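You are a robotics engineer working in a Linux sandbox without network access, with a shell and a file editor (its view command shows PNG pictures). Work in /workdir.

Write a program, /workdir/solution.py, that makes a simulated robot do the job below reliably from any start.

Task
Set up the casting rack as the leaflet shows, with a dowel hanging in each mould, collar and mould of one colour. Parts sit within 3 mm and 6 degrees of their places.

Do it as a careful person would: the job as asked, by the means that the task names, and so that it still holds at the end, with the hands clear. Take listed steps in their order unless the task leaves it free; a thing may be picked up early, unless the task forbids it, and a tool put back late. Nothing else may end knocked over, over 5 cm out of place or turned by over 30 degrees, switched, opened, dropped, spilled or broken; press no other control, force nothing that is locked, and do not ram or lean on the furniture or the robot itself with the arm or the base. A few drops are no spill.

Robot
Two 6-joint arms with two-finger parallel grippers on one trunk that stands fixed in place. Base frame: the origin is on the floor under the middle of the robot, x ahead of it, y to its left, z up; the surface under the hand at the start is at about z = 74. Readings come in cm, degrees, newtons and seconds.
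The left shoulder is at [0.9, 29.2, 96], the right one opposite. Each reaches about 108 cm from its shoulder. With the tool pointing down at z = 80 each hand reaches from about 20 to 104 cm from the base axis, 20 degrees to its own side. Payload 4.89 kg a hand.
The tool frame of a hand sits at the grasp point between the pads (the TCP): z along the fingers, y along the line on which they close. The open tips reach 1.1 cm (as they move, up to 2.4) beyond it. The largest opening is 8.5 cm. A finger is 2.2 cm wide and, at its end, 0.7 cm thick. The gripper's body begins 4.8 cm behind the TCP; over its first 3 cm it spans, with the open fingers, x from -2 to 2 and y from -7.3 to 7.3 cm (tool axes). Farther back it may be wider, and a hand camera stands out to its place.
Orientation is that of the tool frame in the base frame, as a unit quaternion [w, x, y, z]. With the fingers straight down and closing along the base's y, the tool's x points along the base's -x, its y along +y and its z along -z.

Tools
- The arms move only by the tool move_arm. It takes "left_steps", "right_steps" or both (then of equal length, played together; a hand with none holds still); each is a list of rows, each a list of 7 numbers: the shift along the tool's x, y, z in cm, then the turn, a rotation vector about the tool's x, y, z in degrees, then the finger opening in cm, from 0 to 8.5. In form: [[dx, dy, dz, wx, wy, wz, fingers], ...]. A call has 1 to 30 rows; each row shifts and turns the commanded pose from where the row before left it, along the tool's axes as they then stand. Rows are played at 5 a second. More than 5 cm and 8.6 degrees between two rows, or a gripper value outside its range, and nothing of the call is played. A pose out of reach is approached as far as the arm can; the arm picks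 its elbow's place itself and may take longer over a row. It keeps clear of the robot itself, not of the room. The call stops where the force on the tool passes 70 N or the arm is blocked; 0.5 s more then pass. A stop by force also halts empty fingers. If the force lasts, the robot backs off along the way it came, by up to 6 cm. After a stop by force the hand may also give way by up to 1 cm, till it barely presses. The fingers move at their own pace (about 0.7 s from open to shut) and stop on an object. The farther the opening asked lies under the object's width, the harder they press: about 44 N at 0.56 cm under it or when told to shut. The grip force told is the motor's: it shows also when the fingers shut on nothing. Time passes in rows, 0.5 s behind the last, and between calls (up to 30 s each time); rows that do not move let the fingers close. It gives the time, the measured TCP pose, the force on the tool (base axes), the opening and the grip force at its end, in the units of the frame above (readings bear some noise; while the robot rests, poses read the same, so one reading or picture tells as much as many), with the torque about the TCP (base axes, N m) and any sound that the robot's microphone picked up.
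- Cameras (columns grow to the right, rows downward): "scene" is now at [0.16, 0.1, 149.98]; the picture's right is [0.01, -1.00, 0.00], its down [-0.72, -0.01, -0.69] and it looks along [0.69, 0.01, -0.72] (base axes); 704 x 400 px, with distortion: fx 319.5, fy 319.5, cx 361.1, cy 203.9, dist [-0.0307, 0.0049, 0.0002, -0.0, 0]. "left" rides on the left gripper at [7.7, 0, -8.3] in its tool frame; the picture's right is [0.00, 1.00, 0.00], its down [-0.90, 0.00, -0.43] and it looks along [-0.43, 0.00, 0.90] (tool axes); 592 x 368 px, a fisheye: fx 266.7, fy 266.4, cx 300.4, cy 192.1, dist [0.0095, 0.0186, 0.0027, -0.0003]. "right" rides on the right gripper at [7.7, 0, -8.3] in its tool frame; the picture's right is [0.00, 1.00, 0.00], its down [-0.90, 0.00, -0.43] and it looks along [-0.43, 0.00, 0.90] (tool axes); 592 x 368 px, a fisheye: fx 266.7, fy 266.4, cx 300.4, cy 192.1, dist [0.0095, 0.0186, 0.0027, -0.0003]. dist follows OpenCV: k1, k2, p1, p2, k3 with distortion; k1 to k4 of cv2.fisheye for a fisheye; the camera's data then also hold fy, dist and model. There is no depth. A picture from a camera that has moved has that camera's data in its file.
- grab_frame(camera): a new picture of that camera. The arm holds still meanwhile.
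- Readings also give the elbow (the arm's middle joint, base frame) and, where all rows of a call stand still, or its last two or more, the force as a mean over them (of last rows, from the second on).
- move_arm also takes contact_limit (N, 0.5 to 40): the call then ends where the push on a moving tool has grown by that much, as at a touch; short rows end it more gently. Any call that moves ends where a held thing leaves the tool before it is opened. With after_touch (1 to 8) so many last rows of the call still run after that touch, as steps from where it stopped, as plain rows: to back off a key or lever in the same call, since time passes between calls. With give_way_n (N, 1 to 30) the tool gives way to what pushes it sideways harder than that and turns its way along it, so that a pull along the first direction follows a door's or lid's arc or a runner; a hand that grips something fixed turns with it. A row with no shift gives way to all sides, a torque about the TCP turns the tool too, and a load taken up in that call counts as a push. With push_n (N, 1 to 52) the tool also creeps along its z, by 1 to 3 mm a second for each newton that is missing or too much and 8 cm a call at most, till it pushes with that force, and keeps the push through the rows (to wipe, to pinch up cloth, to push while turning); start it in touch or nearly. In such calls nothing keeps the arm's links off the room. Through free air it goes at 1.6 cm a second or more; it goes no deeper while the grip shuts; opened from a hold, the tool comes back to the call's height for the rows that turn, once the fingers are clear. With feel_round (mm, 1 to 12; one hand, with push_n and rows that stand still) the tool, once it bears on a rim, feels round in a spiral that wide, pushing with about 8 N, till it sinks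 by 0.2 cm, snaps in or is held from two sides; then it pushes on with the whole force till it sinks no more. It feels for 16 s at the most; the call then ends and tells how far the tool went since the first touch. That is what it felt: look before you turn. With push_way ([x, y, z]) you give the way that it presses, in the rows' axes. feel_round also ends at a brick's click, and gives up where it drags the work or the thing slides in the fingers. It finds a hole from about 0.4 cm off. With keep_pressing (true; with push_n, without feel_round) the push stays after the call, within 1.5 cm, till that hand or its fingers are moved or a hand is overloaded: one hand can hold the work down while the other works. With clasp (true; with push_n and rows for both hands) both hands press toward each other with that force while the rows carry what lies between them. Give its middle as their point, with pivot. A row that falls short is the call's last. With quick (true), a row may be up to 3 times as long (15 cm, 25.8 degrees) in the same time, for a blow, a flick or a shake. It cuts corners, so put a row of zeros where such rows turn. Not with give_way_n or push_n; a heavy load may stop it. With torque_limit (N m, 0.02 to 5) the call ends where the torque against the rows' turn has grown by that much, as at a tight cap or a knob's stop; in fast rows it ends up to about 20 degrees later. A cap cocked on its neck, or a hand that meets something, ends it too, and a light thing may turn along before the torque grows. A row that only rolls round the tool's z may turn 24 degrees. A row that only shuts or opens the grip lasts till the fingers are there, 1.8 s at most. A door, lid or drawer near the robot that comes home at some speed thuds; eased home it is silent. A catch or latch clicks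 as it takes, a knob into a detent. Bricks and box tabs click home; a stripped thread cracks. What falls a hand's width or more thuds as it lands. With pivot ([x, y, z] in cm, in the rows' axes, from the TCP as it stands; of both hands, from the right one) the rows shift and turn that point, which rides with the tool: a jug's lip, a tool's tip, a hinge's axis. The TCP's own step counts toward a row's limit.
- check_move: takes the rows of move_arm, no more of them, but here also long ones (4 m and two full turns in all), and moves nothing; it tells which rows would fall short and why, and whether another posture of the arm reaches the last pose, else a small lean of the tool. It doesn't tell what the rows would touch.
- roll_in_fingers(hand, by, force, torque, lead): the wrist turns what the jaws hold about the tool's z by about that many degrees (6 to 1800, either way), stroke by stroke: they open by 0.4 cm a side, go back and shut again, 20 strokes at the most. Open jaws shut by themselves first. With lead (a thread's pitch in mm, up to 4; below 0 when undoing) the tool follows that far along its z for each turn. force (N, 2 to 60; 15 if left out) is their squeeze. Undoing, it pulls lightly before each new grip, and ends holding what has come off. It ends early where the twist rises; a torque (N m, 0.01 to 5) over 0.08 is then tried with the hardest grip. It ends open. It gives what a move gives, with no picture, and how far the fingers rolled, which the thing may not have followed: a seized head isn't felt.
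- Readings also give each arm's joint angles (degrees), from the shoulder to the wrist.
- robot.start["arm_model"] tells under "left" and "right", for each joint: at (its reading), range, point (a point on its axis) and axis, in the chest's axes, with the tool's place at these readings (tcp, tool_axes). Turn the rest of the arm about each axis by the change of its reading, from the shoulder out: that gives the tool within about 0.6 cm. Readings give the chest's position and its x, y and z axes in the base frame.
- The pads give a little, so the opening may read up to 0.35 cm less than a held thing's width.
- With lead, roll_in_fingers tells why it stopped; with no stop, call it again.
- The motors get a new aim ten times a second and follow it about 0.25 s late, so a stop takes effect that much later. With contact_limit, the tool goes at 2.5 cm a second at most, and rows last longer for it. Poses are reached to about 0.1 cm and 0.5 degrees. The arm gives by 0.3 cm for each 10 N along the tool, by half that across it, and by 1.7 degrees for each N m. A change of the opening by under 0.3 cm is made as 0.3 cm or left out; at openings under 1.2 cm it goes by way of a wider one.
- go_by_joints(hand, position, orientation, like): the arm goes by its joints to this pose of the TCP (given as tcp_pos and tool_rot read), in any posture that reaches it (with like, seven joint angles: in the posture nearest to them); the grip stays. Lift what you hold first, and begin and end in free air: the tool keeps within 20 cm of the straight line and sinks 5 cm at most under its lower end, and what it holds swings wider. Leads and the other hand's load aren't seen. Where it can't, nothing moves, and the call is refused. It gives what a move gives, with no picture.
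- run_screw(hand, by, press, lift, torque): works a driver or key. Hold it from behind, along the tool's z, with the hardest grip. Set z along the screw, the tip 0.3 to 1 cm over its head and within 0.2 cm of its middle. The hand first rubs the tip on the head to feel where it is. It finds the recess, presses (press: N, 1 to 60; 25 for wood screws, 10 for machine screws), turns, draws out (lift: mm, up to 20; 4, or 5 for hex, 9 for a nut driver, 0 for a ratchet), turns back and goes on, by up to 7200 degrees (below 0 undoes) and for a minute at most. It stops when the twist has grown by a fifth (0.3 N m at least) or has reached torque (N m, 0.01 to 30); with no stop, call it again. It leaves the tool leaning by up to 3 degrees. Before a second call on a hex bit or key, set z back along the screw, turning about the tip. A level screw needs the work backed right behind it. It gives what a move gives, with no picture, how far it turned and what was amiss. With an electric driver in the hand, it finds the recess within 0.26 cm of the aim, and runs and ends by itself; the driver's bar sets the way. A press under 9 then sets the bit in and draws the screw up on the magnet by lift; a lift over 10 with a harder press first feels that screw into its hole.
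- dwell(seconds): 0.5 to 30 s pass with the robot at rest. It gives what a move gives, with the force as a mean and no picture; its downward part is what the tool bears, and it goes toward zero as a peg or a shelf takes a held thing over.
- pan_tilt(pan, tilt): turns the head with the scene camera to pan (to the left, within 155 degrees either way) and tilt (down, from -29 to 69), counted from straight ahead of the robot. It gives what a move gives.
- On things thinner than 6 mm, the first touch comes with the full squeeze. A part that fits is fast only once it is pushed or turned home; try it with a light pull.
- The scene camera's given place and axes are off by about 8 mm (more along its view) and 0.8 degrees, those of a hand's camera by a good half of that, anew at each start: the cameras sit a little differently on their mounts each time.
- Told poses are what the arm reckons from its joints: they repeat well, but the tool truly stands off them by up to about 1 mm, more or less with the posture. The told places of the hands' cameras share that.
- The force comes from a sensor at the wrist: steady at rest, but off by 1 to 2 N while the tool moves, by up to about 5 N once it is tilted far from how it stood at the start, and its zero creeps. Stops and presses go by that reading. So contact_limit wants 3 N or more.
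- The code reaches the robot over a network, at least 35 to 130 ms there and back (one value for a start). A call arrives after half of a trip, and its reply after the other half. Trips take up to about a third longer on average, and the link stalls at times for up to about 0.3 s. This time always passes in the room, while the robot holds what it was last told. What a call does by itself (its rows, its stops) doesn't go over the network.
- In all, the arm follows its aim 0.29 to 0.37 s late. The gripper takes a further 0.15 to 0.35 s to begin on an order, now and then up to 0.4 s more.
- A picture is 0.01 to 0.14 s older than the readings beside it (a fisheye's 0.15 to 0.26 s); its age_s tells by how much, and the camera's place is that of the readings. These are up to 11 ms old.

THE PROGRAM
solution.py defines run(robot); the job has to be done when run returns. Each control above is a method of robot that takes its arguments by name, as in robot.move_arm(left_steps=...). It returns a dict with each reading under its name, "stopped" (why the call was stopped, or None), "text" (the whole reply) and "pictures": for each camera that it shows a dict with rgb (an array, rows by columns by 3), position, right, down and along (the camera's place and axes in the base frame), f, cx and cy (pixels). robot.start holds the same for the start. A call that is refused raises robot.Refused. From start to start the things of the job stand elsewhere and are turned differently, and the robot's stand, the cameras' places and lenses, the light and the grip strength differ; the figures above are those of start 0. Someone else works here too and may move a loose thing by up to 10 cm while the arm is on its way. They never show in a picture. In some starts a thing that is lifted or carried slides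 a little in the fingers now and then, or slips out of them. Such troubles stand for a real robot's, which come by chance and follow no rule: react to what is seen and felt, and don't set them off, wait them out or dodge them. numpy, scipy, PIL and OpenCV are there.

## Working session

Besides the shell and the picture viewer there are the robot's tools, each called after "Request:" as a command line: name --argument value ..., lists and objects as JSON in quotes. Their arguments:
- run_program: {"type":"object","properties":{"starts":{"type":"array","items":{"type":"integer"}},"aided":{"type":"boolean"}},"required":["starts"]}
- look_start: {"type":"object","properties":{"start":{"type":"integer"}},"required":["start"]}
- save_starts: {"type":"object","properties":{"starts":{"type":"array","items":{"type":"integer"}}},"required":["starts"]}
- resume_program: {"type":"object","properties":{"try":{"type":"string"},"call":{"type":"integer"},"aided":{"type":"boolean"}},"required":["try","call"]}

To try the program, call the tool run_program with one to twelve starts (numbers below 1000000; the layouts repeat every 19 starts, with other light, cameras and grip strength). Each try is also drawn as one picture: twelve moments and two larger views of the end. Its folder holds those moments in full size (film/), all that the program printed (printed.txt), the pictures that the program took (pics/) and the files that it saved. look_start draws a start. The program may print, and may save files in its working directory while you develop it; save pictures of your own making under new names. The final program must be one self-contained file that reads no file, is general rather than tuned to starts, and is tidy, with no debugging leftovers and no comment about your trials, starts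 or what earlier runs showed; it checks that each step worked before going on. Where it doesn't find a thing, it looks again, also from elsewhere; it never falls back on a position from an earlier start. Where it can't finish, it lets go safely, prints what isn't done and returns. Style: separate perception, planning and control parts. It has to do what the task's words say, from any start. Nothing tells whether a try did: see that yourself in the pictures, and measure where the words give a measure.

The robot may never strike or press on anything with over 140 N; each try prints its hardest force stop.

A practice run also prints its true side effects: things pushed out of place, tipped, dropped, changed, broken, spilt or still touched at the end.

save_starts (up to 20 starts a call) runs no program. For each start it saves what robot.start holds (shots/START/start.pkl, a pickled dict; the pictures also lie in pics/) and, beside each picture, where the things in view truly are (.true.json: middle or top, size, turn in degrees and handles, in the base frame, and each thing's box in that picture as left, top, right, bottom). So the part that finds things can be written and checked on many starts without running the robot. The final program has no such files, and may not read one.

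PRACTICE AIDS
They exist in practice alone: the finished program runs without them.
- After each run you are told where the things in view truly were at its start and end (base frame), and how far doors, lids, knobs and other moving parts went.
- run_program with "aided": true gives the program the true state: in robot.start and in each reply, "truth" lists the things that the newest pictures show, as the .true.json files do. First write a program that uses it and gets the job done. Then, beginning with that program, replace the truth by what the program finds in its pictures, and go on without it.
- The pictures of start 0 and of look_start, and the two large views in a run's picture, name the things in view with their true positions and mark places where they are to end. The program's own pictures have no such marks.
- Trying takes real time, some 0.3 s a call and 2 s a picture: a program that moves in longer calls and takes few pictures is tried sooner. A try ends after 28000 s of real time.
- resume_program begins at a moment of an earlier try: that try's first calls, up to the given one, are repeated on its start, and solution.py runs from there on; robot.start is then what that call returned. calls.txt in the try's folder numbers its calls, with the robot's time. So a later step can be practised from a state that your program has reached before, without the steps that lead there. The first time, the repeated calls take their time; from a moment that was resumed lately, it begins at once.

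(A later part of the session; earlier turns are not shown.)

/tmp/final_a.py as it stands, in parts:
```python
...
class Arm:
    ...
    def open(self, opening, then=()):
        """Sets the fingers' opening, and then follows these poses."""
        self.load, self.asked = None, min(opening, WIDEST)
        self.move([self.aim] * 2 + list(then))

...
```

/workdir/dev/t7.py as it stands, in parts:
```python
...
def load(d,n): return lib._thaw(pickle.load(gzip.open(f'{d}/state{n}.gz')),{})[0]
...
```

View /workdir/v/a.png

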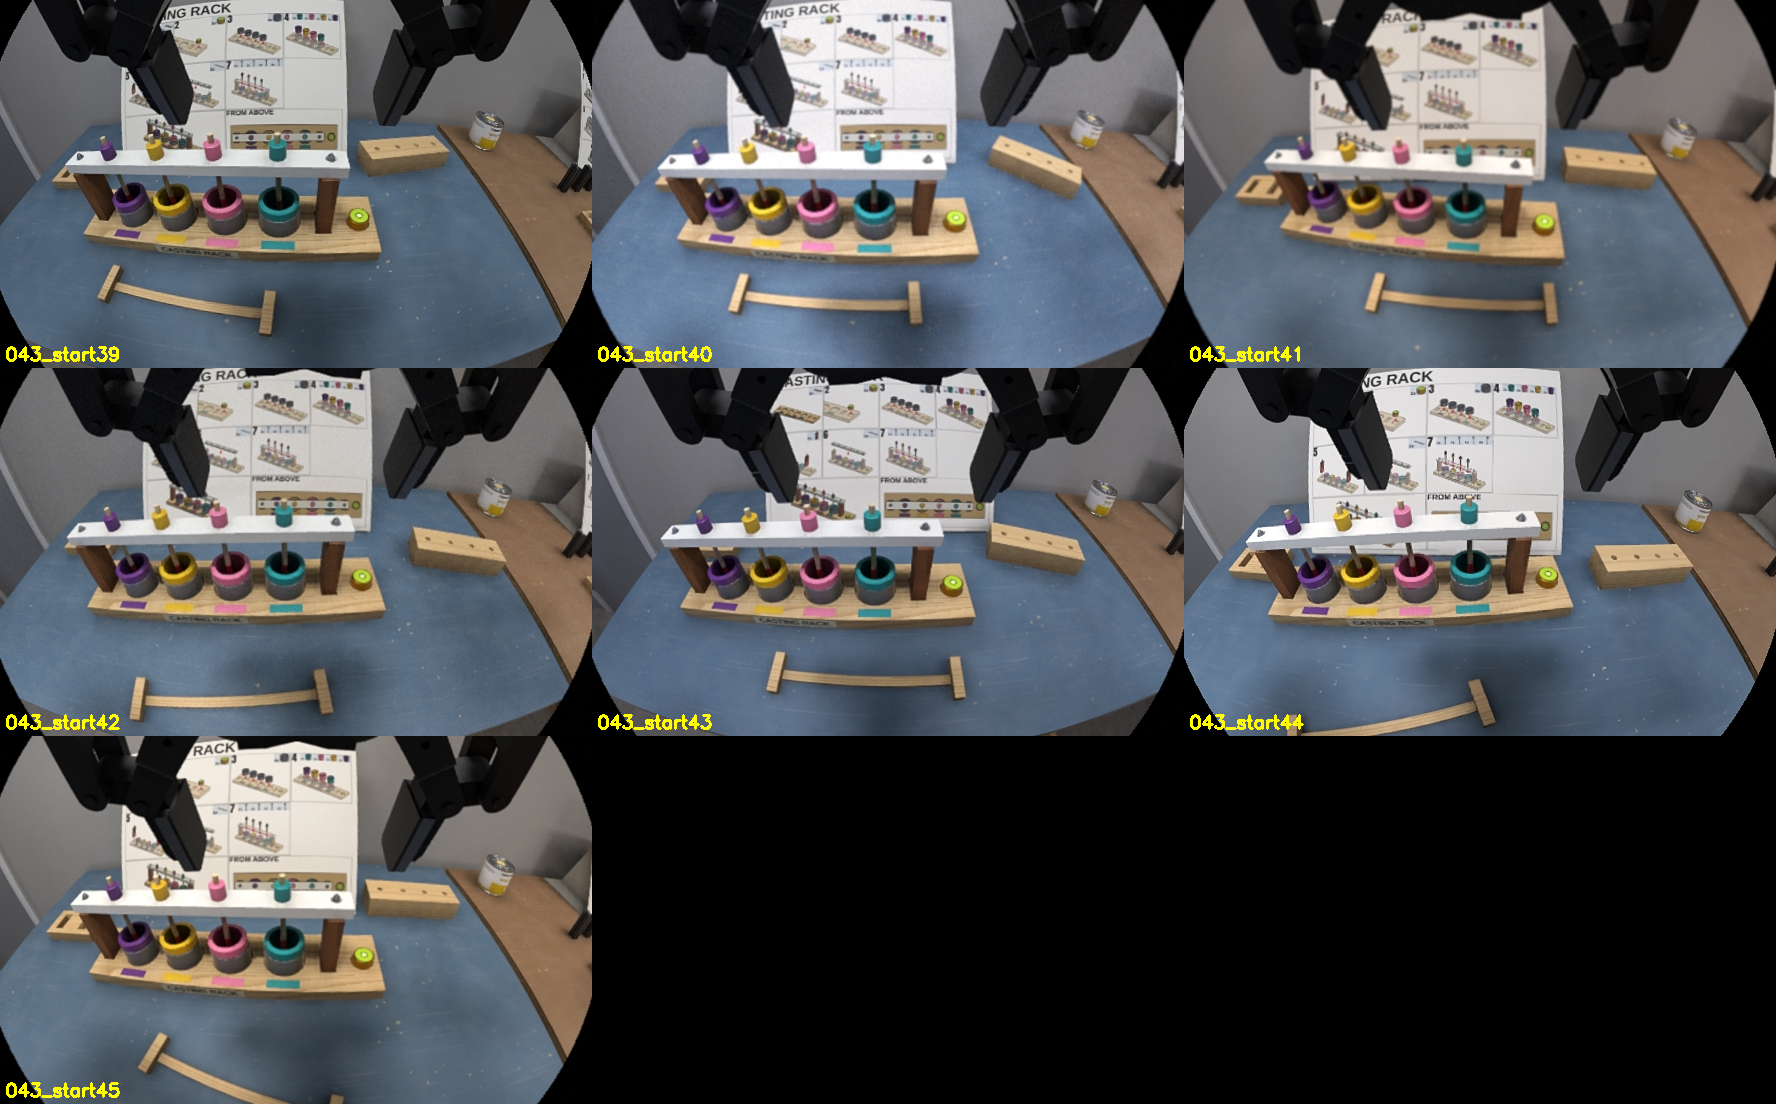

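```bash
cd /workdir; grep -v "s move_arm$\|s grab_frame$" runs/043_start42/calls.txt runs/043_start43/calls.txt runs/043_start39/calls.txt | head; ls runs/043_start42/pics | grep png | tr '\n' ' '; cat runs/043_start42/pics/020_*.json | head -c 900; cat > dev/seq.py <<'EOF'
# list the pictures of a try with camera places
import sys,glob,json,os,numpy as np
d=sys.argv[1]; grabs=[l.split()[:2] for l in open(d+'/calls.txt') if 'grab_frame' in l]
fs=sorted([f for f in glob.glob(d+'/pics/*.json') if '/000_' not in f and 'true' not in f],key=lambda f:int(os.path.basename(f).split('_')[0]))
for f,g in zip(fs,grabs):
    j=json.load(open(f)); print(os.path.basename(f)[:-5],g,np.round(j['position']).astype(int).tolist(),end=' | ')
EOF
python3 dev/seq.py runs/043_start42
```

```text
000_left.png 000_right.png 000_scene.png 002_left.png 004_right.png 008_left.png 010_left.png 013_left.png 016_left.png 018_left.png 022_right.png 025_right.png 027_right.png 030_right.png 032_right.png 037_left.png 040_left.png 045_left.png 049_left.png 052_left.png 055_left.png 060_left.png 064_left.png 067_left.png 069_left.png 073_left.png 076_left.png 078_left.png 080_left.png 083_left.png 088_left.png 091_left.png 094_left.png 096_left.png 100_left.png 103_left.png 106_left.png 108_left.png 112_left.png 115_left.png 118_left.png 122_left.png 128_right.png 131_right.png 133_right.png 135_right.png 137_right.png 142_right.png 146_right.png 148_right.png 150_right.png 156_right.png 159_right.png 162_right.png 164_right.png 169_right.png 172_right.png 174_right.png 176_right.png 178_right.png 183_right.png 186_right.png 188_right.png 190_right.png 195_right.png 198_right.png 202_left.png 204_left.png 208_left.png 212_left.png 214_left.png 216_left.png 219_left.png 223_left.png 227_right.png 229_right.png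 233_right.png 236_right.png 239_right.png 241_right.png 247_right.png 249_right.png 251_right.png 254_right.png 256_right.png 263_right.png 267_right.png 269_right.png 271_right.png 276_right.png 280_right.png 282_right.png 284_right.png 289_right.png 293_right.png 295_right.png 297_right.png 301_right.png 306_right.png 309_left.png 311_left.png 002_left ['2', '2.5'] [50, 32, 116] | 004_right ['4', '4.8'] [50, -32, 116] | 008_left ['7', '9.8'] [50, 45, 104] | 010_left ['9', '12.6'] [70, 45, 106] | 013_left ['11', '16.2'] [62, 17, 100] | 016_left ['13', '19.9'] [55, 20, 105] | 018_left ['15', '23.6'] [62, 23, 100] | 022_right ['18', '30.5'] [50, -21, 104] | 025_right ['20', '33.2'] [70, -21, 106] | 027_right ['22', '36.9'] [62, 2, 100] | 030_right ['24', '40.6'] [55, 4, 105] | 032_right ['26', '44.3'] [62, 7, 100] | 037_left ['29', '87.3'] [69, 13, 98] | 040_left ['31', '94.4'] [69, 13, 86] | 045_left ['35', '102.6'] [61, 0, 90] | 049_left ['38', '109.6'] [61, 0, 91] | 052_left ['40', '117.1'] [79, 43, 98] | 055_left ['42', '123.8'] [79, 43, 86] | 060_left ['46', '138.3'] [59, 7, 90] | 064_left ['49', '146.2'] [58, 7, 92] | 067_left ['51', '153.3'] [49, 58, 98] | 069_left ['53', '159.8'] [49, 58, 86] | 073_left ['56', '170.7'] [46, 35, 98] | 076_left ['58', '176.6'] [64, 63, 98] | 078_left ['60', '180.1'] [46, 47, 98] | 080_left ['62', '185.2'] [51, 61, 98] | 083_left ['64', '192.0'] [51, 61, 86] | 088_left ['68', '205.5'] [66, 19, 90] | 091_left ['71', '213.2'] [66, 19, 92] | 094_left ['73', '219.1'] [50, 46, 98] | 096_left ['75', '225.8'] [50, 46, 86] | 100_left ['78', '235.3'] [60, 24, 90] | 103_left ['81', '242.9'] [60, 24, 92] | 106_left ['83', '248.1'] [61, 45, 98] | 108_left ['85', '254.8'] [61, 45, 86] | 112_left ['88', '262.7'] [60, 31, 90] | 115_left ['91', '270.7']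 [60, 30, 92] | 118_left ['93', '276.9'] [60, -8, 98] | 122_left ['97', '290.8'] [54, -18, 98] | 128_right ['102', '307.9'] [58, -3, 98] | 131_right ['104', '312.6'] [50, -13, 98] | 133_right ['106', '316.1'] [52, -25, 98] | 135_right ['108', '321.2'] [47, -17, 97] | 137_right ['110', '326.9'] [47, -17, 87] | 142_right ['114', '339.7'] [58, 19, 94] | 146_right ['117', '348.5'] [59, 18, 92] | 148_right ['119', '355.9'] [82, -24, 97] | 150_right ['121', '361.8'] [82, -24, 87] | 156_right ['126', '379.2'] [59, 12, 94] | 159_right ['129', '387.8'] [59, 12, 92] | 162_right ['131', '394.4'] [50, -32, 98] | 164_right ['133', '400.3'] [50, -32, 88] | 169_right ['138', '414.7'] [46, -31, 98] | 172_right ['140', '419.4'] [46, -13, 98] | 174_right ['142', '422.9'] [64, -3, 98] | 176_right ['144', '431.1'] [53, -32, 98] | 178_right ['146', '436.9'] [53, -32, 88] | 183_right ['150', '449.0'] [64, 4, 95] | 186_right ['153', '457.7'] [64, 4, 93] | 188_right ['155', '463.8'] [76, -31, 98] | 190_right ['157', '469.6'] [76, -31, 88] | 195_right ['161', '482.9'] [61, -1, 95] | 198_right ['164', '491.5'] [61, -1, 93] | 202_left ['167', '503.3'] [42, 30, 98] | 204_left ['169', '508.0'] [43, 31, 92] | 208_left ['173', '521.0'] [66, 7, 96] | 212_left ['176', '529.7'] [66, 7, 100] | 214_left ['178', '536.1'] [68, 15, 98] | 216_left ['180', '540.8'] [68, 15, 92] | 219_left ['183', '548.9'] [65, 23, 96] | 223_left ['186', '557.4'] [65, 23, 100] | 227_right ['190', '571.3'] [52, 3, 98] | 229_right ['192', '577.9'] [52, 3, 86] | 233_right ['195', '587.7'] [66, 7, 100] | 236_right ['198', '595.9'] [66, 7, 99] | 239_right ['201', '604.9'] [72, -16, 96] | 241_right ['203', '608.4'] [72, -16, 92] | 247_right ['208', '623.9'] [70, -32, 101] | 249_right ['210', '629.2'] [56, -19, 98] | 251_right ['212',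 '634.5'] [70, -17, 101] | 254_right ['215', '644.1'] [69, -37, 95] | 256_right ['217', '647.6'] [69, -37, 92] | 263_right ['223', '666.3'] [62, 15, 105] | 267_right ['227', '677.8'] [63, 15, 99] | 269_right ['229', '684.8'] [63, -30, 97] | 271_right ['231', '688.3'] [62, -30, 93] | 276_right ['235', '704.4'] [59, 12, 107] | 280_right ['239', '716.1'] [59, 12, 101] | 282_right ['241', '721.9'] [69, -23, 99] | 284_right ['243', '725.8'] [68, -24, 94] | 289_right ['247', '739.7'] [62, 5, 108] | 293_right ['251', '751.6'] [62, 5, 102] | 295_right ['253', '757.1'] [65, -24, 99] | 297_right ['255', '760.9'] [65, -24, 95] | 301_right ['259', '773.0'] [59, 1, 108] | 306_right ['263', '784.9'] [59, 1, 102] | 309_left ['266', '796.1'] [43, 22, 102] | 311_left ['268', '799.6'] [43, 4, 102] | cat: 'runs/043_start42/pics/020_*.json': No such file or directory
```

```bash
cd /workdir && cmp solution.py /tmp/final_a.py && echo same && wc -l solution.py && grep -n -i -E "open\(|pickle|truth|debug|start ?[0-9]+|TODO|imwrite|\.save\(" solution.py | head -20; python3 -c "import ast;ast.parse(open('solution.py').read());print('ok')"; ls runs | tail -12
```

```text
same
2319 solution.py
1945:    def open(self, opening, then=()):
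2106:        arm.open(WIDEST, self.way(arm, pose, WIDEST))
2192:        arm.open(transfer.opening, self.way(arm, hover, transfer.opening))
2276:        arm.open(arm.load.width + RELEASE_MARGIN, straight(arm.aim, clear, 1.0))
2296:                arm.open(max(arm.opening + 1.0, arm.asked), straight(arm.aim, risen(arm.aim, lack), 1.0))
2308:        arm.open(load.width + RELEASE_MARGIN)
ok
040_start35
041_start34
042_start36
042_start37
042_start38
043_start39
043_start40
043_start41
043_start42
043_start43
043_start44
043_start45
```

```bash
cd /workdir && for d in runs/042_* runs/043_*; do echo "== $d"; cat $d/printed.txt | head -20; done
```

```text
== runs/042_start36
The rack is set up.
== runs/042_start37
The rack is set up.
== runs/042_start38
The rack is set up.
== runs/043_start39
Looking again: the jacket isn't where it was.
Looking again: the purple dowel slipped out of the fingers.
The rack is set up.
== runs/043_start40
The rack is set up.
== runs/043_start41
The rack is set up.
== runs/043_start42
Looking again: the jacket isn't where it was.
Looking again: the left arm was stopped on its way.
Looking again: the purple mould isn't where it was.
Looking again: the pink mould slipped out of the fingers.
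Looking again: the purple dowel slipped out of the fingers.
The rack is set up.
== runs/043_start43
Looking again: the purple dowel isn't where it was.
The rack is set up.
== runs/043_start44
The rack is set up.
== runs/043_start45
The rack is set up.
```

```bash
cd /workdir && ls runs/043_start42; sed -n 88,104p runs/043_start42/calls.txt | cut -c1-400; grep -n -i "stop" runs/043_start42/calls.txt | cut -c1-300 | head -30; grep -n "stopped on its way" -B25 -A6 solution.py | head -90
```

```text
calls.txt
film
film.png
pics
printed.txt
solution.py
88 262.7 s grab_frame
89 267.9 s move_arm
90 270.4 s move_arm
91 270.7 s grab_frame
92 276.6 s move_arm
93 276.9 s grab_frame
94 281.9 s move_arm
95 285.5 s move_arm
96 290.4 s move_arm
97 290.8 s grab_frame
98 292.6 s move_arm
99 300.9 s move_arm
100 301.8 s move_arm
101 307.5 s move_arm
102 307.9 s grab_frame
103 312.2 s move_arm
104 312.6 s grab_frame
1911-
1912-    def play(self, poses, touch):
1913-        """Plays poses as the rows of one call. Returns whether the hand got to the last one."""
1914-        rows = [a.step_to(b).tolist() + [float(self.asked)] for a, b in zip([self.aim] + poses, poses)]
1915-        try:
1916-            reply = self.robot.move_arm(**{self.hand + "_steps": rows}, **({"contact_limit": touch} if touch else {}))
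1917-        except self.robot.Refused as refusal:
1918-            raise Setback(f"a move was refused ({refusal})") from refusal
1919-        self.note(reply)
1920-        arrived = not reply["stopped"] and np.linalg.norm(self.pose.p - poses[-1].p) < 1.0
1921-        self.aim = poses[-1] if arrived else self.pose
1922-        if self.load:
1923-            part = self.load.part
1924-            part.pose = self.aim * self.load.grip.inverse()
1925-            if self.opening < self.asked + EMPTY:
1926-                self.load, self.let_go = None, part
1927-                raise Setback(f"the {part} slipped out of the fingers")
1928-        return arrived
1929-
1930-    def follow(self, poses, touch=None):
1931-        """Follows poses, with touch ending at a push of that size. Returns whether the hand went all the way."""
1932-        return all(self.play(poses[first:first + MOST_ROWS], touch) for first in range(0, len(poses), MOST_ROWS))
1933-
1934-    def move(self, poses, touch=None):
1935-        if not self.follow(poses, touch):
1936:            raise Setback(f"the {self.hand} arm was stopped on its way")
1937-
1938-    def lower(self, poses, touch):
1939-        """Follows poses that end straight downward, until a touch. The aim stays on that line, though the arm gives."""
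1940-        if not self.follow(poses, touch):
1941-            offset = self.pose.p - poses[-1].p
1942-            if np.hypot(*offset[:2]) < 0.4:
```

View /workdir/runs/043_start42/pics/118_left.png

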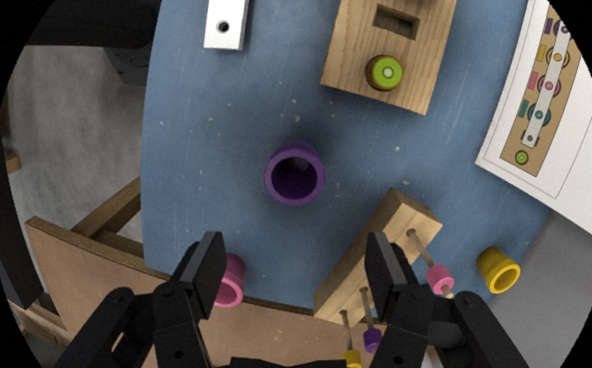

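View /workdir/runs/043_start42/pics/122_left.png

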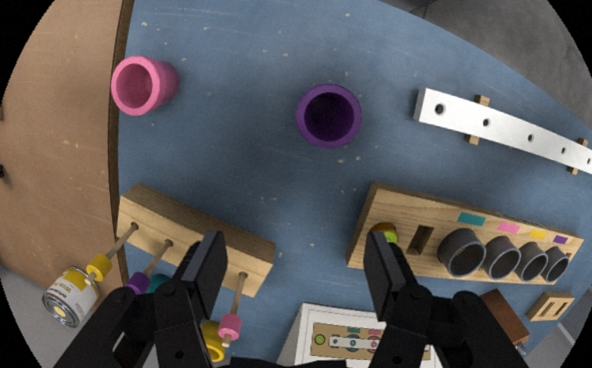

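Request:
run_program --starts '[46,47,48,49,50,51,52,53,54]'

```text
start 46: the program ran to its end; ended at 766 s after 250 calls; force stops 0; side effects: none; picture: runs/044_start46/film.png
truly, at the start (base frame, cm): casting rack base middle [75.3, -0.2, 75.1], turned -87.0 degrees; round spirit level middle [85.2, -4.2, 74.9], turned -143.0 degrees; mould jacket middle [61.2, 24.8, 75.7], turned 79.0 degrees; silicone mould middle [72.4, -27.8, 76.4], turned 169.0 degrees; collared dowel middle [86.6, -33.6, 80.4], turned 90.0 degrees; mould jacket middle [63.8, 36.4, 75.7], turned -178.0 degrees; silicone mould middle [70.2, -39.8, 76.4], turned 167.0 degrees; collared dowel middle [86.8, -37.6, 80.4], turned 90.0 degrees; mould jacket middle [73.4, 25.4, 75.7], turned 105.0 degrees; silicone mould middle [60.5, -38.0, 76.4], turned -111.0 degrees; collared dowel middle [86.7, -25.0, 80.4], turned 90.0 degrees; mould jacket middle [70.9, 41.3, 75.7], turned -169.0 degrees; silicone mould middle [98.3, -39.1, 76.4], turned -150.0 degrees; collared dowel middle [86.4, -29.2, 80.4], turned 90.0 degrees; rack upright middle [100.6, 34.2, 80.0], turned 157.0 degrees; rack upright middle [85.9, 22.5, 80.0], turned 3.0 degrees
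truly, at the end (base frame, cm): casting rack base middle [75.3, -0.2, 75.1], turned -87.0 degrees; round spirit level middle [76.3, -18.2, 76.5], turned -158.0 degrees; mould jacket middle [75.4, -1.3, 77.0], turned 64.0 degrees; silicone mould middle [74.5, 12.2, 77.7], turned -161.0 degrees; collared dowel middle [74.5, 12.2, 83.0], turned -166.0 degrees; mould jacket middle [75.7, -8.2, 77.0], turned 151.0 degrees; silicone mould middle [75.0, 5.5, 77.7], turned -148.0 degrees; collared dowel middle [75.0, 5.5, 83.0], turned -105.0 degrees; mould jacket middle [74.5, 12.2, 77.0], turned 90.0 degrees; silicone mould middle [75.4, -1.4, 77.7], turned -81.0 degrees; collared dowel middle [75.4, -1.3, 83.0], turned 105.0 degrees; mould jacket middle [75.0, 5.5, 77.0], turned 161.0 degrees; silicone mould middle [75.7, -8.2, 77.7], turned -135.0 degrees; collared dowel middle [75.7, -8.1, 83.0], turned 105.0 degrees; rack upright middle [74.3, 17.8, 80.7], turned 93.0 degrees; rack upright middle [76.1, -13.6, 80.7], turned -87.0 degrees
Looking again: the jacket isn't where it was.
Looking again: the yellow dowel slipped out of the fingers.
Looking again: the right arm was stopped on its way.
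The rack is set up.

start 47: the program ran to its end; ended at 663 s after 213 calls; force stops 0; side effects: none; picture: runs/044_start47/film.png
truly, at the start (base frame, cm): casting rack base middle [75.6, 5.7, 75.1], turned -91.0 degrees; round spirit level middle [63.3, -17.7, 74.9], turned -114.0 degrees; mould jacket middle [58.9, 51.0, 75.7], turned -148.0 degrees; silicone mould middle [75.8, -26.6, 76.4], turned 76.0 degrees; collared dowel middle [85.8, -24.7, 80.4], turned 90.0 degrees; mould jacket middle [65.4, 35.2, 75.7], turned -85.0 degrees; silicone mould middle [62.4, -27.1, 76.4], turned -130.0 degrees; collared dowel middle [85.9, -28.8, 80.4], turned 90.0 degrees; mould jacket middle [72.5, 34.0, 75.7], turned -4.0 degrees; silicone mould middle [58.4, 15.2, 76.4], turned -103.0 degrees; collared dowel middle [86.0, -16.2, 80.4], turned 90.0 degrees; mould jacket middle [65.1, 43.2, 75.7], turned 9.0 degrees; silicone mould middle [95.3, -17.2, 76.4], turned -127.0 degrees; collared dowel middle [85.7, -20.3, 80.4], turned 90.0 degrees; rack upright middle [90.9, 51.9, 80.0], turned 98.0 degrees; rack upright middle [85.4, 29.9, 80.0], turned 117.0 degrees
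truly, at the end (base frame, cm): casting rack base middle [75.6, 5.7, 75.1], turned -91.0 degrees; round spirit level middle [75.3, -12.3, 76.5], turned -114.0 degrees; mould jacket middle [75.6, 4.6, 77.0], turned 166.0 degrees; silicone mould middle [75.7, 18.1, 77.7], turned 105.0 degrees; collared dowel middle [75.9, 18.2, 83.0], turned -166.0 degrees; mould jacket middle [75.8, 18.1, 77.0], turned -100.0 degrees; silicone mould middle [75.7, 11.4, 77.7], turned -100.0 degrees; collared dowel middle [75.8, 11.4, 83.0], turned 120.0 degrees; mould jacket middle [75.6, -2.2, 77.0], turned -34.0 degrees; silicone mould middle [75.7, 4.6, 77.7], turned -118.0 degrees; collared dowel middle [75.6, 4.6, 83.0], turned 105.0 degrees; mould jacket middle [75.7, 11.4, 77.0], turned -20.0 degrees; silicone mould middle [75.6, -2.2, 77.7], turned -112.0 degrees; collared dowel middle [75.5, -2.2, 83.0], turned 105.0 degrees; rack upright middle [75.9, 23.7, 80.7], turned 89.0 degrees; rack upright middle [75.4, -7.7, 80.7], turned 89.0 degrees
The rack is set up.

start 48: the program ran to its end; ended at 662 s after 215 calls; force stops 0; side effects: none; picture: runs/044_start48/film.png
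truly, at the start (base frame, cm): casting rack base middle [72.1, 2.4, 75.1], turned -95.0 degrees; round spirit level middle [64.0, -23.3, 74.9], turned -82.0 degrees; mould jacket middle [59.1, 38.6, 75.7], turned 176.0 degrees; silicone mould middle [72.5, -29.6, 76.4], turned -179.0 degrees; collared dowel middle [85.5, -35.0, 80.4], turned 101.0 degrees; mould jacket middle [69.2, 41.9, 75.7], turned 25.0 degrees; silicone mould middle [53.4, -20.4, 76.4], turned 88.0 degrees; collared dowel middle [86.4, -39.0, 80.4], turned 101.0 degrees; mould jacket middle [50.6, 20.3, 75.7], turned -70.0 degrees; silicone mould middle [58.5, -34.7, 76.4], turned -164.0 degrees; collared dowel middle [84.0, -26.6, 80.4], turned 101.0 degrees; mould jacket middle [60.2, 28.3, 75.7], turned -168.0 degrees; silicone mould middle [71.9, -37.6, 76.4], turned 117.0 degrees; collared dowel middle [84.5, -30.8, 80.4], turned 101.0 degrees; rack upright middle [68.7, 32.5, 80.0], turned -101.0 degrees; rack upright middle [91.0, 30.4, 80.0], turned -106.0 degrees
truly, at the end (base frame, cm): casting rack base middle [72.1, 2.4, 75.1], turned -95.0 degrees; round spirit level middle [70.4, -15.5, 76.5], turned -83.0 degrees; mould jacket middle [72.0, 1.3, 77.0], turned 145.0 degrees; silicone mould middle [73.3, 14.9, 77.7], turned -149.0 degrees; collared dowel middle [73.3, 14.9, 83.0], turned -169.0 degrees; mould jacket middle [72.7, 8.2, 77.0], turned -5.0 degrees; silicone mould middle [72.7, 8.2, 77.7], turned 103.0 degrees; collared dowel middle [72.7, 8.2, 83.0], turned 132.0 degrees; mould jacket middle [71.3, -5.4, 77.0], turned -85.0 degrees; silicone mould middle [71.9, 1.3, 77.7], turned -135.0 degrees; collared dowel middle [72.0, 1.4, 83.0], turned 132.0 degrees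; mould jacket middle [73.2, 14.9, 77.0], turned 147.0 degrees; silicone mould middle [71.4, -5.5, 77.7], turned 147.0 degrees; collared dowel middle [71.4, -5.3, 83.0], turned 116.0 degrees; rack upright middle [70.8, -10.9, 80.7], turned -95.0 degrees; rack upright middle [73.8, 20.4, 80.7], turned -95.0 degrees
The rack is set up.

start 49: the program ran to its end; ended at 626 s after 214 calls; force stops 0; side effects: none; picture: runs/044_start49/film.png
truly, at the start (base frame, cm): casting rack base middle [67.0, -3.9, 75.1], turned -92.0 degrees; round spirit level middle [57.6, -45.9, 74.9], turned 82.0 degrees; mould jacket middle [46.9, 1.3, 75.7], turned 140.0 degrees; silicone mould middle [47.4, -35.2, 76.4], turned 40.0 degrees; collared dowel middle [80.0, -40.2, 80.4], turned 106.0 degrees; mould jacket middle [65.4, 35.4, 75.7], turned 44.0 degrees; silicone mould middle [56.0, -27.5, 76.4], turned -40.0 degrees; collared dowel middle [81.3, -44.0, 80.4], turned 106.0 degrees; mould jacket middle [53.0, 26.8, 75.7], turned 95.0 degrees; silicone mould middle [57.9, -39.0, 76.4], turned 45.0 degrees; collared dowel middle [77.8, -31.9, 80.4], turned 106.0 degrees; mould jacket middle [63.9, 21.7, 75.7], turned -94.0 degrees; silicone mould middle [66.1, -40.4, 76.4], turned -100.0 degrees; collared dowel middle [78.6, -36.0, 80.4], turned 106.0 degrees; rack upright middle [57.5, 20.5, 80.0], turned 107.0 degrees; rack upright middle [91.6, 23.3, 80.0], turned 169.0 degrees
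truly, at the end (base frame, cm): casting rack base middle [66.9, -3.9, 75.1], turned -92.0 degrees; round spirit level middle [66.3, -21.8, 76.5], turned 112.0 degrees; mould jacket middle [66.7, -11.8, 77.0], turned 141.0 degrees; silicone mould middle [67.3, 8.5, 77.7], turned 85.0 degrees; collared dowel middle [67.3, 8.6, 83.0], turned 151.0 degrees; mould jacket middle [66.9, -5.0, 77.0], turned 15.0 degrees; silicone mould middle [67.1, 1.8, 77.7], turned -9.0 degrees; collared dowel middle [67.1, 1.8, 83.0], turned 136.0 degrees; mould jacket middle [67.1, 1.8, 77.0], turned 50.0 degrees; silicone mould middle [66.8, -5.0, 77.7], turned 74.0 degrees; collared dowel middle [66.9, -5.1, 83.0], turned 136.0 degrees; mould jacket middle [67.3, 8.5, 77.0], turned -93.0 degrees; silicone mould middle [66.7, -11.8, 77.7], turned -71.0 degrees; collared dowel middle [66.6, -11.8, 83.0], turned 121.0 degrees; rack upright middle [66.5, -17.3, 80.7], turned 88.0 degrees; rack upright middle [67.5, 14.1, 80.7], turned -92.0 degrees
The rack is set up.

start 50: the program ran to its end; ended at 629 s after 213 calls; force stops 0; side effects: none; picture: runs/044_start50/film.png
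truly, at the start (base frame, cm): casting rack base middle [66.0, 2.3, 75.1], turned -86.0 degrees; round spirit level middle [47.0, -7.2, 74.9], turned -16.0 degrees; mould jacket middle [63.9, 30.1, 75.7], turned -15.0 degrees; silicone mould middle [66.7, -33.9, 76.4], turned 146.0 degrees; collared dowel middle [76.7, -34.2, 80.4], turned 90.0 degrees; mould jacket middle [54.0, 33.7, 75.7], turned -92.0 degrees; silicone mould middle [54.1, -31.5, 76.4], turned -150.0 degrees; collared dowel middle [76.9, -38.3, 80.4], turned 90.0 degrees; mould jacket middle [90.3, 38.9, 75.7], turned -88.0 degrees; silicone mould middle [91.3, -31.3, 76.4], turned -92.0 degrees; collared dowel middle [76.8, -25.7, 80.4], turned 90.0 degrees; mould jacket middle [54.4, 24.4, 75.7], turned 74.0 degrees; silicone mould middle [69.3, -24.0, 76.4], turned -174.0 degrees; collared dowel middle [76.5, -29.9, 80.4], turned 90.0 degrees; rack upright middle [65.5, 36.0, 80.0], turned 102.0 degrees; rack upright middle [75.7, 18.0, 80.0], turned -40.0 degrees
truly, at the end (base frame, cm): casting rack base middle [66.0, 2.3, 75.1], turned -86.0 degrees; round spirit level middle [67.3, -15.6, 76.5], turned -15.0 degrees; mould jacket middle [65.0, 14.7, 77.0], turned -15.0 degrees; silicone mould middle [65.0, 14.7, 77.7], turned -169.0 degrees; collared dowel middle [65.1, 14.8, 83.0], turned 135.0 degrees; mould jacket middle [66.6, -5.7, 77.0], turned -122.0 degrees; silicone mould middle [65.6, 7.9, 77.7], turned -120.0 degrees; collared dowel middle [65.6, 8.0, 83.0], turned 135.0 degrees; mould jacket middle [65.6, 8.0, 77.0], turned -118.0 degrees; silicone mould middle [66.1, 1.1, 77.7], turned -62.0 degrees; collared dowel middle [66.2, 1.2, 83.0], turned 106.0 degrees; mould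 jacket middle [66.1, 1.1, 77.0], turned 59.0 degrees; silicone mould middle [66.6, -5.7, 77.7], turned -129.0 degrees; collared dowel middle [66.7, -5.5, 83.0], turned 106.0 degrees; rack upright middle [64.6, 20.2, 80.7], turned 94.0 degrees; rack upright middle [67.1, -11.1, 80.7], turned -86.0 degrees
The rack is set up.

start 51: the program ran to its end; ended at 653 s after 218 calls; force stops 0; side effects: none; picture: runs/044_start51/film.png
truly, at the start (base frame, cm): casting rack base middle [70.9, 6.4, 75.1], turned -88.0 degrees; round spirit level middle [84.7, -33.6, 74.9], turned 67.0 degrees; mould jacket middle [59.4, 25.1, 75.7], turned -35.0 degrees; silicone mould middle [54.4, -16.6, 76.4], turned 109.0 degrees; collared dowel middle [73.2, -30.9, 80.4], turned 76.0 degrees; mould jacket middle [85.5, 36.5, 75.7], turned 98.0 degrees; silicone mould middle [54.6, -34.5, 76.4], turned 21.0 degrees; collared dowel middle [72.4, -34.9, 80.4], turned 76.0 degrees; mould jacket middle [66.0, 46.2, 75.7], turned 27.0 degrees; silicone mould middle [88.2, -26.2, 76.4], turned -121.0 degrees; collared dowel middle [75.3, -22.7, 80.4], turned 76.0 degrees; mould jacket middle [56.3, 39.7, 75.7], turned -98.0 degrees; silicone mould middle [64.8, -21.9, 76.4], turned 81.0 degrees; collared dowel middle [74.1, -26.7, 80.4], turned 76.0 degrees; rack upright middle [58.8, 32.7, 80.0], turned 142.0 degrees; rack upright middle [90.9, 30.9, 80.0], turned -72.0 degrees
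truly, at the end (base frame, cm): casting rack base middle [70.9, 6.4, 75.1], turned -88.0 degrees; round spirit level middle [71.6, -11.7, 76.5], turned 82.0 degrees; mould jacket middle [70.7, 12.0, 77.0], turned -35.0 degrees; silicone mould middle [70.3, 18.9, 77.7], turned 139.0 degrees; collared dowel middle [70.3, 18.9, 83.0], turned 47.0 degrees; mould jacket middle [70.3, 18.9, 77.0], turned 83.0 degrees; silicone mould middle [70.6, 12.0, 77.7], turned 66.0 degrees; collared dowel middle [70.7, 12.1, 83.0], turned 106.0 degrees; mould jacket middle [71.2, -1.6, 77.0], turned -13.0 degrees; silicone mould middle [71.0, 5.2, 77.7], turned -99.0 degrees; collared dowel middle [70.9, 5.2, 83.0], turned 91.0 degrees; mould jacket middle [71.0, 5.2, 77.0], turned -128.0 degrees; silicone mould middle [71.2, -1.6, 77.7], turned 97.0 degrees; collared dowel middle [71.2, -1.5, 83.0], turned 91.0 degrees; rack upright middle [71.4, -7.0, 80.7], turned 92.0 degrees; rack upright middle [70.1, 24.4, 80.7], turned -88.0 degrees
The rack is set up.

start 52: the program ran to its end; ended at 642 s after 218 calls; force stops 0; side effects: none; picture: runs/044_start52/film.png
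truly, at the start (base frame, cm): casting rack base middle [78.3, 6.2, 75.1], turned -92.0 degrees; round spirit level middle [82.0, -32.7, 74.9], turned 64.0 degrees; mould jacket middle [64.0, 45.4, 75.7], turned -175.0 degrees; silicone mould middle [62.0, -11.7, 76.4], turned 106.0 degrees; collared dowel middle [89.5, -29.5, 80.4], turned 84.0 degrees; mould jacket middle [59.6, 34.0, 75.7], turned -76.0 degrees; silicone mould middle [65.1, -23.0, 76.4], turned -114.0 degrees; collared dowel middle [89.2, -33.5, 80.4], turned 84.0 degrees; mould jacket middle [74.1, 39.5, 75.7], turned 103.0 degrees; silicone mould middle [78.2, -22.6, 76.4], turned -169.0 degrees; collared dowel middle [90.6, -21.0, 80.4], turned 84.0 degrees; mould jacket middle [84.8, 48.1, 75.7], turned 126.0 degrees; silicone mould middle [74.3, -30.4, 76.4], turned 124.0 degrees; collared dowel middle [89.8, -25.1, 80.4], turned 84.0 degrees; rack upright middle [59.7, 22.4, 80.0], turned -86.0 degrees; rack upright middle [100.3, 36.3, 80.0], turned 168.0 degrees
truly, at the end (base frame, cm): casting rack base middle [78.3, 6.2, 75.1], turned -92.0 degrees; round spirit level middle [77.8, -11.7, 76.5], turned 79.0 degrees; mould jacket middle [78.3, 5.1, 77.0], turned 155.0 degrees; silicone mould middle [78.7, 18.7, 77.7], turned 136.0 degrees; collared dowel middle [78.6, 18.8, 83.0], turned 53.0 degrees; mould jacket middle [78.4, 12.0, 77.0], turned -122.0 degrees; silicone mould middle [78.4, 12.0, 77.7], turned -83.0 degrees; collared dowel middle [78.5, 12.0, 83.0], turned 113.0 degrees; mould jacket middle [78.1, -1.6, 77.0], turned 73.0 degrees; silicone mould middle [78.3, 5.1, 77.7], turned -155.0 degrees; collared dowel middle [78.2, 5.2, 83.0], turned 99.0 degrees; mould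 jacket middle [78.7, 18.7, 77.0], turned 111.0 degrees; silicone mould middle [78.1, -1.6, 77.7], turned 153.0 degrees; collared dowel middle [78.1, -1.6, 83.0], turned 98.0 degrees; rack upright middle [77.9, -7.2, 80.7], turned -91.0 degrees; rack upright middle [78.8, 24.3, 80.7], turned 88.0 degrees
The rack is set up.

start 53: the program ran to its end; ended at 711 s after 228 calls; force stops 0; side effects: none; picture: runs/044_start53/film.png
truly, at the start (base frame, cm): casting rack base middle [75.6, 3.3, 75.1], turned -89.0 degrees; round spirit level middle [53.3, -0.1, 74.9], turned 103.0 degrees; mould jacket middle [55.6, 26.4, 75.7], turned -118.0 degrees; silicone mould middle [55.0, -29.3, 76.4], turned 63.0 degrees; collared dowel middle [80.1, -30.4, 80.4], turned 87.0 degrees; mould jacket middle [57.9, 34.5, 75.7], turned 110.0 degrees; silicone mould middle [87.6, -30.7, 76.4], turned 178.0 degrees; collared dowel middle [80.0, -34.4, 80.4], turned 87.0 degrees; mould jacket middle [60.2, 43.1, 75.7], turned -72.0 degrees; silicone mould middle [62.2, -39.3, 76.4], turned -99.0 degrees; collared dowel middle [80.7, -21.8, 80.4], turned 87.0 degrees; mould jacket middle [93.6, 34.1, 75.7], turned 116.0 degrees; silicone mould middle [68.6, -27.0, 76.4], turned 131.0 degrees; collared dowel middle [80.2, -26.0, 80.4], turned 87.0 degrees; rack upright middle [66.3, 28.2, 80.0], turned 92.0 degrees; rack upright middle [72.8, 38.1, 80.0], turned 178.0 degrees
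truly, at the end (base frame, cm): casting rack base middle [75.6, 3.3, 75.1], turned -89.0 degrees; round spirit level middle [76.0, -14.7, 76.5], turned 87.0 degrees; mould jacket middle [75.6, 2.1, 77.0], turned -132.0 degrees; silicone mould middle [75.1, 15.7, 77.7], turned 139.0 degrees; collared dowel middle [75.2, 15.7, 83.0], turned -168.0 degrees; mould jacket middle [75.7, -4.7, 77.0], turned 79.0 degrees; silicone mould middle [75.4, 8.9, 77.7], turned -151.0 degrees; collared dowel middle [75.4, 8.9, 83.0], turned 117.0 degrees; mould jacket middle [75.4, 8.9, 77.0], turned -102.0 degrees; silicone mould middle [75.6, 2.1, 77.7], turned -70.0 degrees; collared dowel middle [75.6, 2.1, 83.0], turned 102.0 degrees; mould jacket middle [75.2, 15.7, 77.0], turned 100.0 degrees; silicone mould middle [75.7, -4.7, 77.7], turned 146.0 degrees; collared dowel middle [75.8, -4.7, 83.0], turned 102.0 degrees; rack upright middle [75.9, -10.1, 80.7], turned 91.0 degrees; rack upright middle [75.1, 21.3, 80.7], turned 91.0 degrees
Looking again: the purple mould isn't where it was.
The rack is set up.

start 54: the program ran to its end; ended at 644 s after 213 calls; force stops 0; side effects: none; picture: runs/044_start54/film.png
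truly, at the start (base frame, cm): casting rack base middle [67.9, 2.8, 75.1], turned -89.0 degrees; round spirit level middle [84.6, -41.0, 74.9], turned 81.0 degrees; mould jacket middle [53.5, 18.7, 75.7], turned -91.0 degrees; silicone mould middle [56.0, -38.0, 76.4], turned -49.0 degrees; collared dowel middle [74.8, -31.9, 80.4], turned 96.0 degrees; mould jacket middle [52.2, 39.6, 75.7], turned -159.0 degrees; silicone mould middle [65.2, -26.3, 76.4], turned -166.0 degrees; collared dowel middle [75.4, -35.9, 80.4], turned 96.0 degrees; mould jacket middle [54.9, 28.4, 75.7], turned -80.0 degrees; silicone mould middle [83.3, -30.2, 76.4], turned -19.0 degrees; collared dowel middle [74.1, -23.4, 80.4], turned 96.0 degrees; mould jacket middle [84.6, 29.7, 75.7], turned 70.0 degrees; silicone mould middle [47.9, -9.0, 76.4], turned -97.0 degrees; collared dowel middle [74.2, -27.6, 80.4], turned 96.0 degrees; rack upright middle [87.1, 41.4, 80.0], turned -76.0 degrees; rack upright middle [66.9, 39.3, 80.0], turned -34.0 degrees
truly, at the end (base frame, cm): casting rack base middle [67.9, 2.8, 75.1], turned -89.0 degrees; round spirit level middle [68.2, -15.1, 76.5], turned 96.0 degrees; mould jacket middle [68.1, -5.0, 77.0], turned -106.0 degrees; silicone mould middle [67.8, 15.4, 77.7], turned -4.0 degrees; collared dowel middle [67.8, 15.3, 83.0], turned 141.0 degrees; mould jacket middle [67.9, 8.5, 77.0], turned 171.0 degrees; silicone mould middle [67.8, 8.5, 77.7], turned -136.0 degrees; collared dowel middle [67.9, 8.6, 83.0], turned 126.0 degrees; mould jacket middle [68.0, 1.8, 77.0], turned -108.0 degrees; silicone mould middle [68.0, 1.7, 77.7], turned 11.0 degrees; collared dowel middle [67.9, 1.8, 83.0], turned 111.0 degrees; mould jacket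 middle [67.8, 15.4, 77.0], turned 54.0 degrees; silicone mould middle [68.1, -5.0, 77.7], turned -82.0 degrees; collared dowel middle [68.1, -5.0, 83.0], turned 112.0 degrees; rack upright middle [67.6, 20.8, 80.7], turned -89.0 degrees; rack upright middle [68.1, -10.6, 80.7], turned -89.0 degrees
The rack is set up.
```

```bash
cd /workdir && cat dev/ends.py; python3 dev/ends.py 044_start46 044_start47 044_start48 044_start49 044_start50 2>&1 | tail -3 || true; ls -la v/a.png; ls runs/044_start46/film
```

```text
import cv2,sys,glob,os,numpy as np
ims=[]
for d in sys.argv[1:]:
    fs=sorted([f for f in glob.glob(d+'/pics/*.png') if '/000_' not in f],key=lambda f:int(os.path.basename(f).split('_')[0]))
    im=cv2.imread(fs[-1])[::-1,::-1].copy(); cv2.putText(im,os.path.basename(d),(5,360),0,.6,(0,255,255),2); ims.append(im)
c=min(3,len(ims))
while len(ims)%c: ims.append(ims[0]*0)
cv2.imwrite('/workdir/v/a.png',np.vstack([np.hstack(ims[i:i+c]) for i in range(0,len(ims),c)]))
    im=cv2.imread(fs[-1])[::-1,::-1].copy(); cv2.putText(im,os.path.basename(d),(5,360),0,.6,(0,255,255),2); ims.append(im)
                  ~~^^^^
IndexError: list index out of range
-rw-r--r-- 1 agent agent 2137081 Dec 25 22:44 v/a.png
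00_0s.png
01_28s.png
02_88s.png
03_110s.png
04_156s.png
05_200s.png
06_262s.png
07_338s.png
08_429s.png
09_504s.png
10_631s.png
11_766s.png
```

```bash
cd /workdir && python3 dev/ends.py runs/044_start4[6-9] runs/044_start5[0-4] && ls -la v/a.png
```

```text
-rw-r--r-- 1 agent agent 2677395 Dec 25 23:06 v/a.png
```

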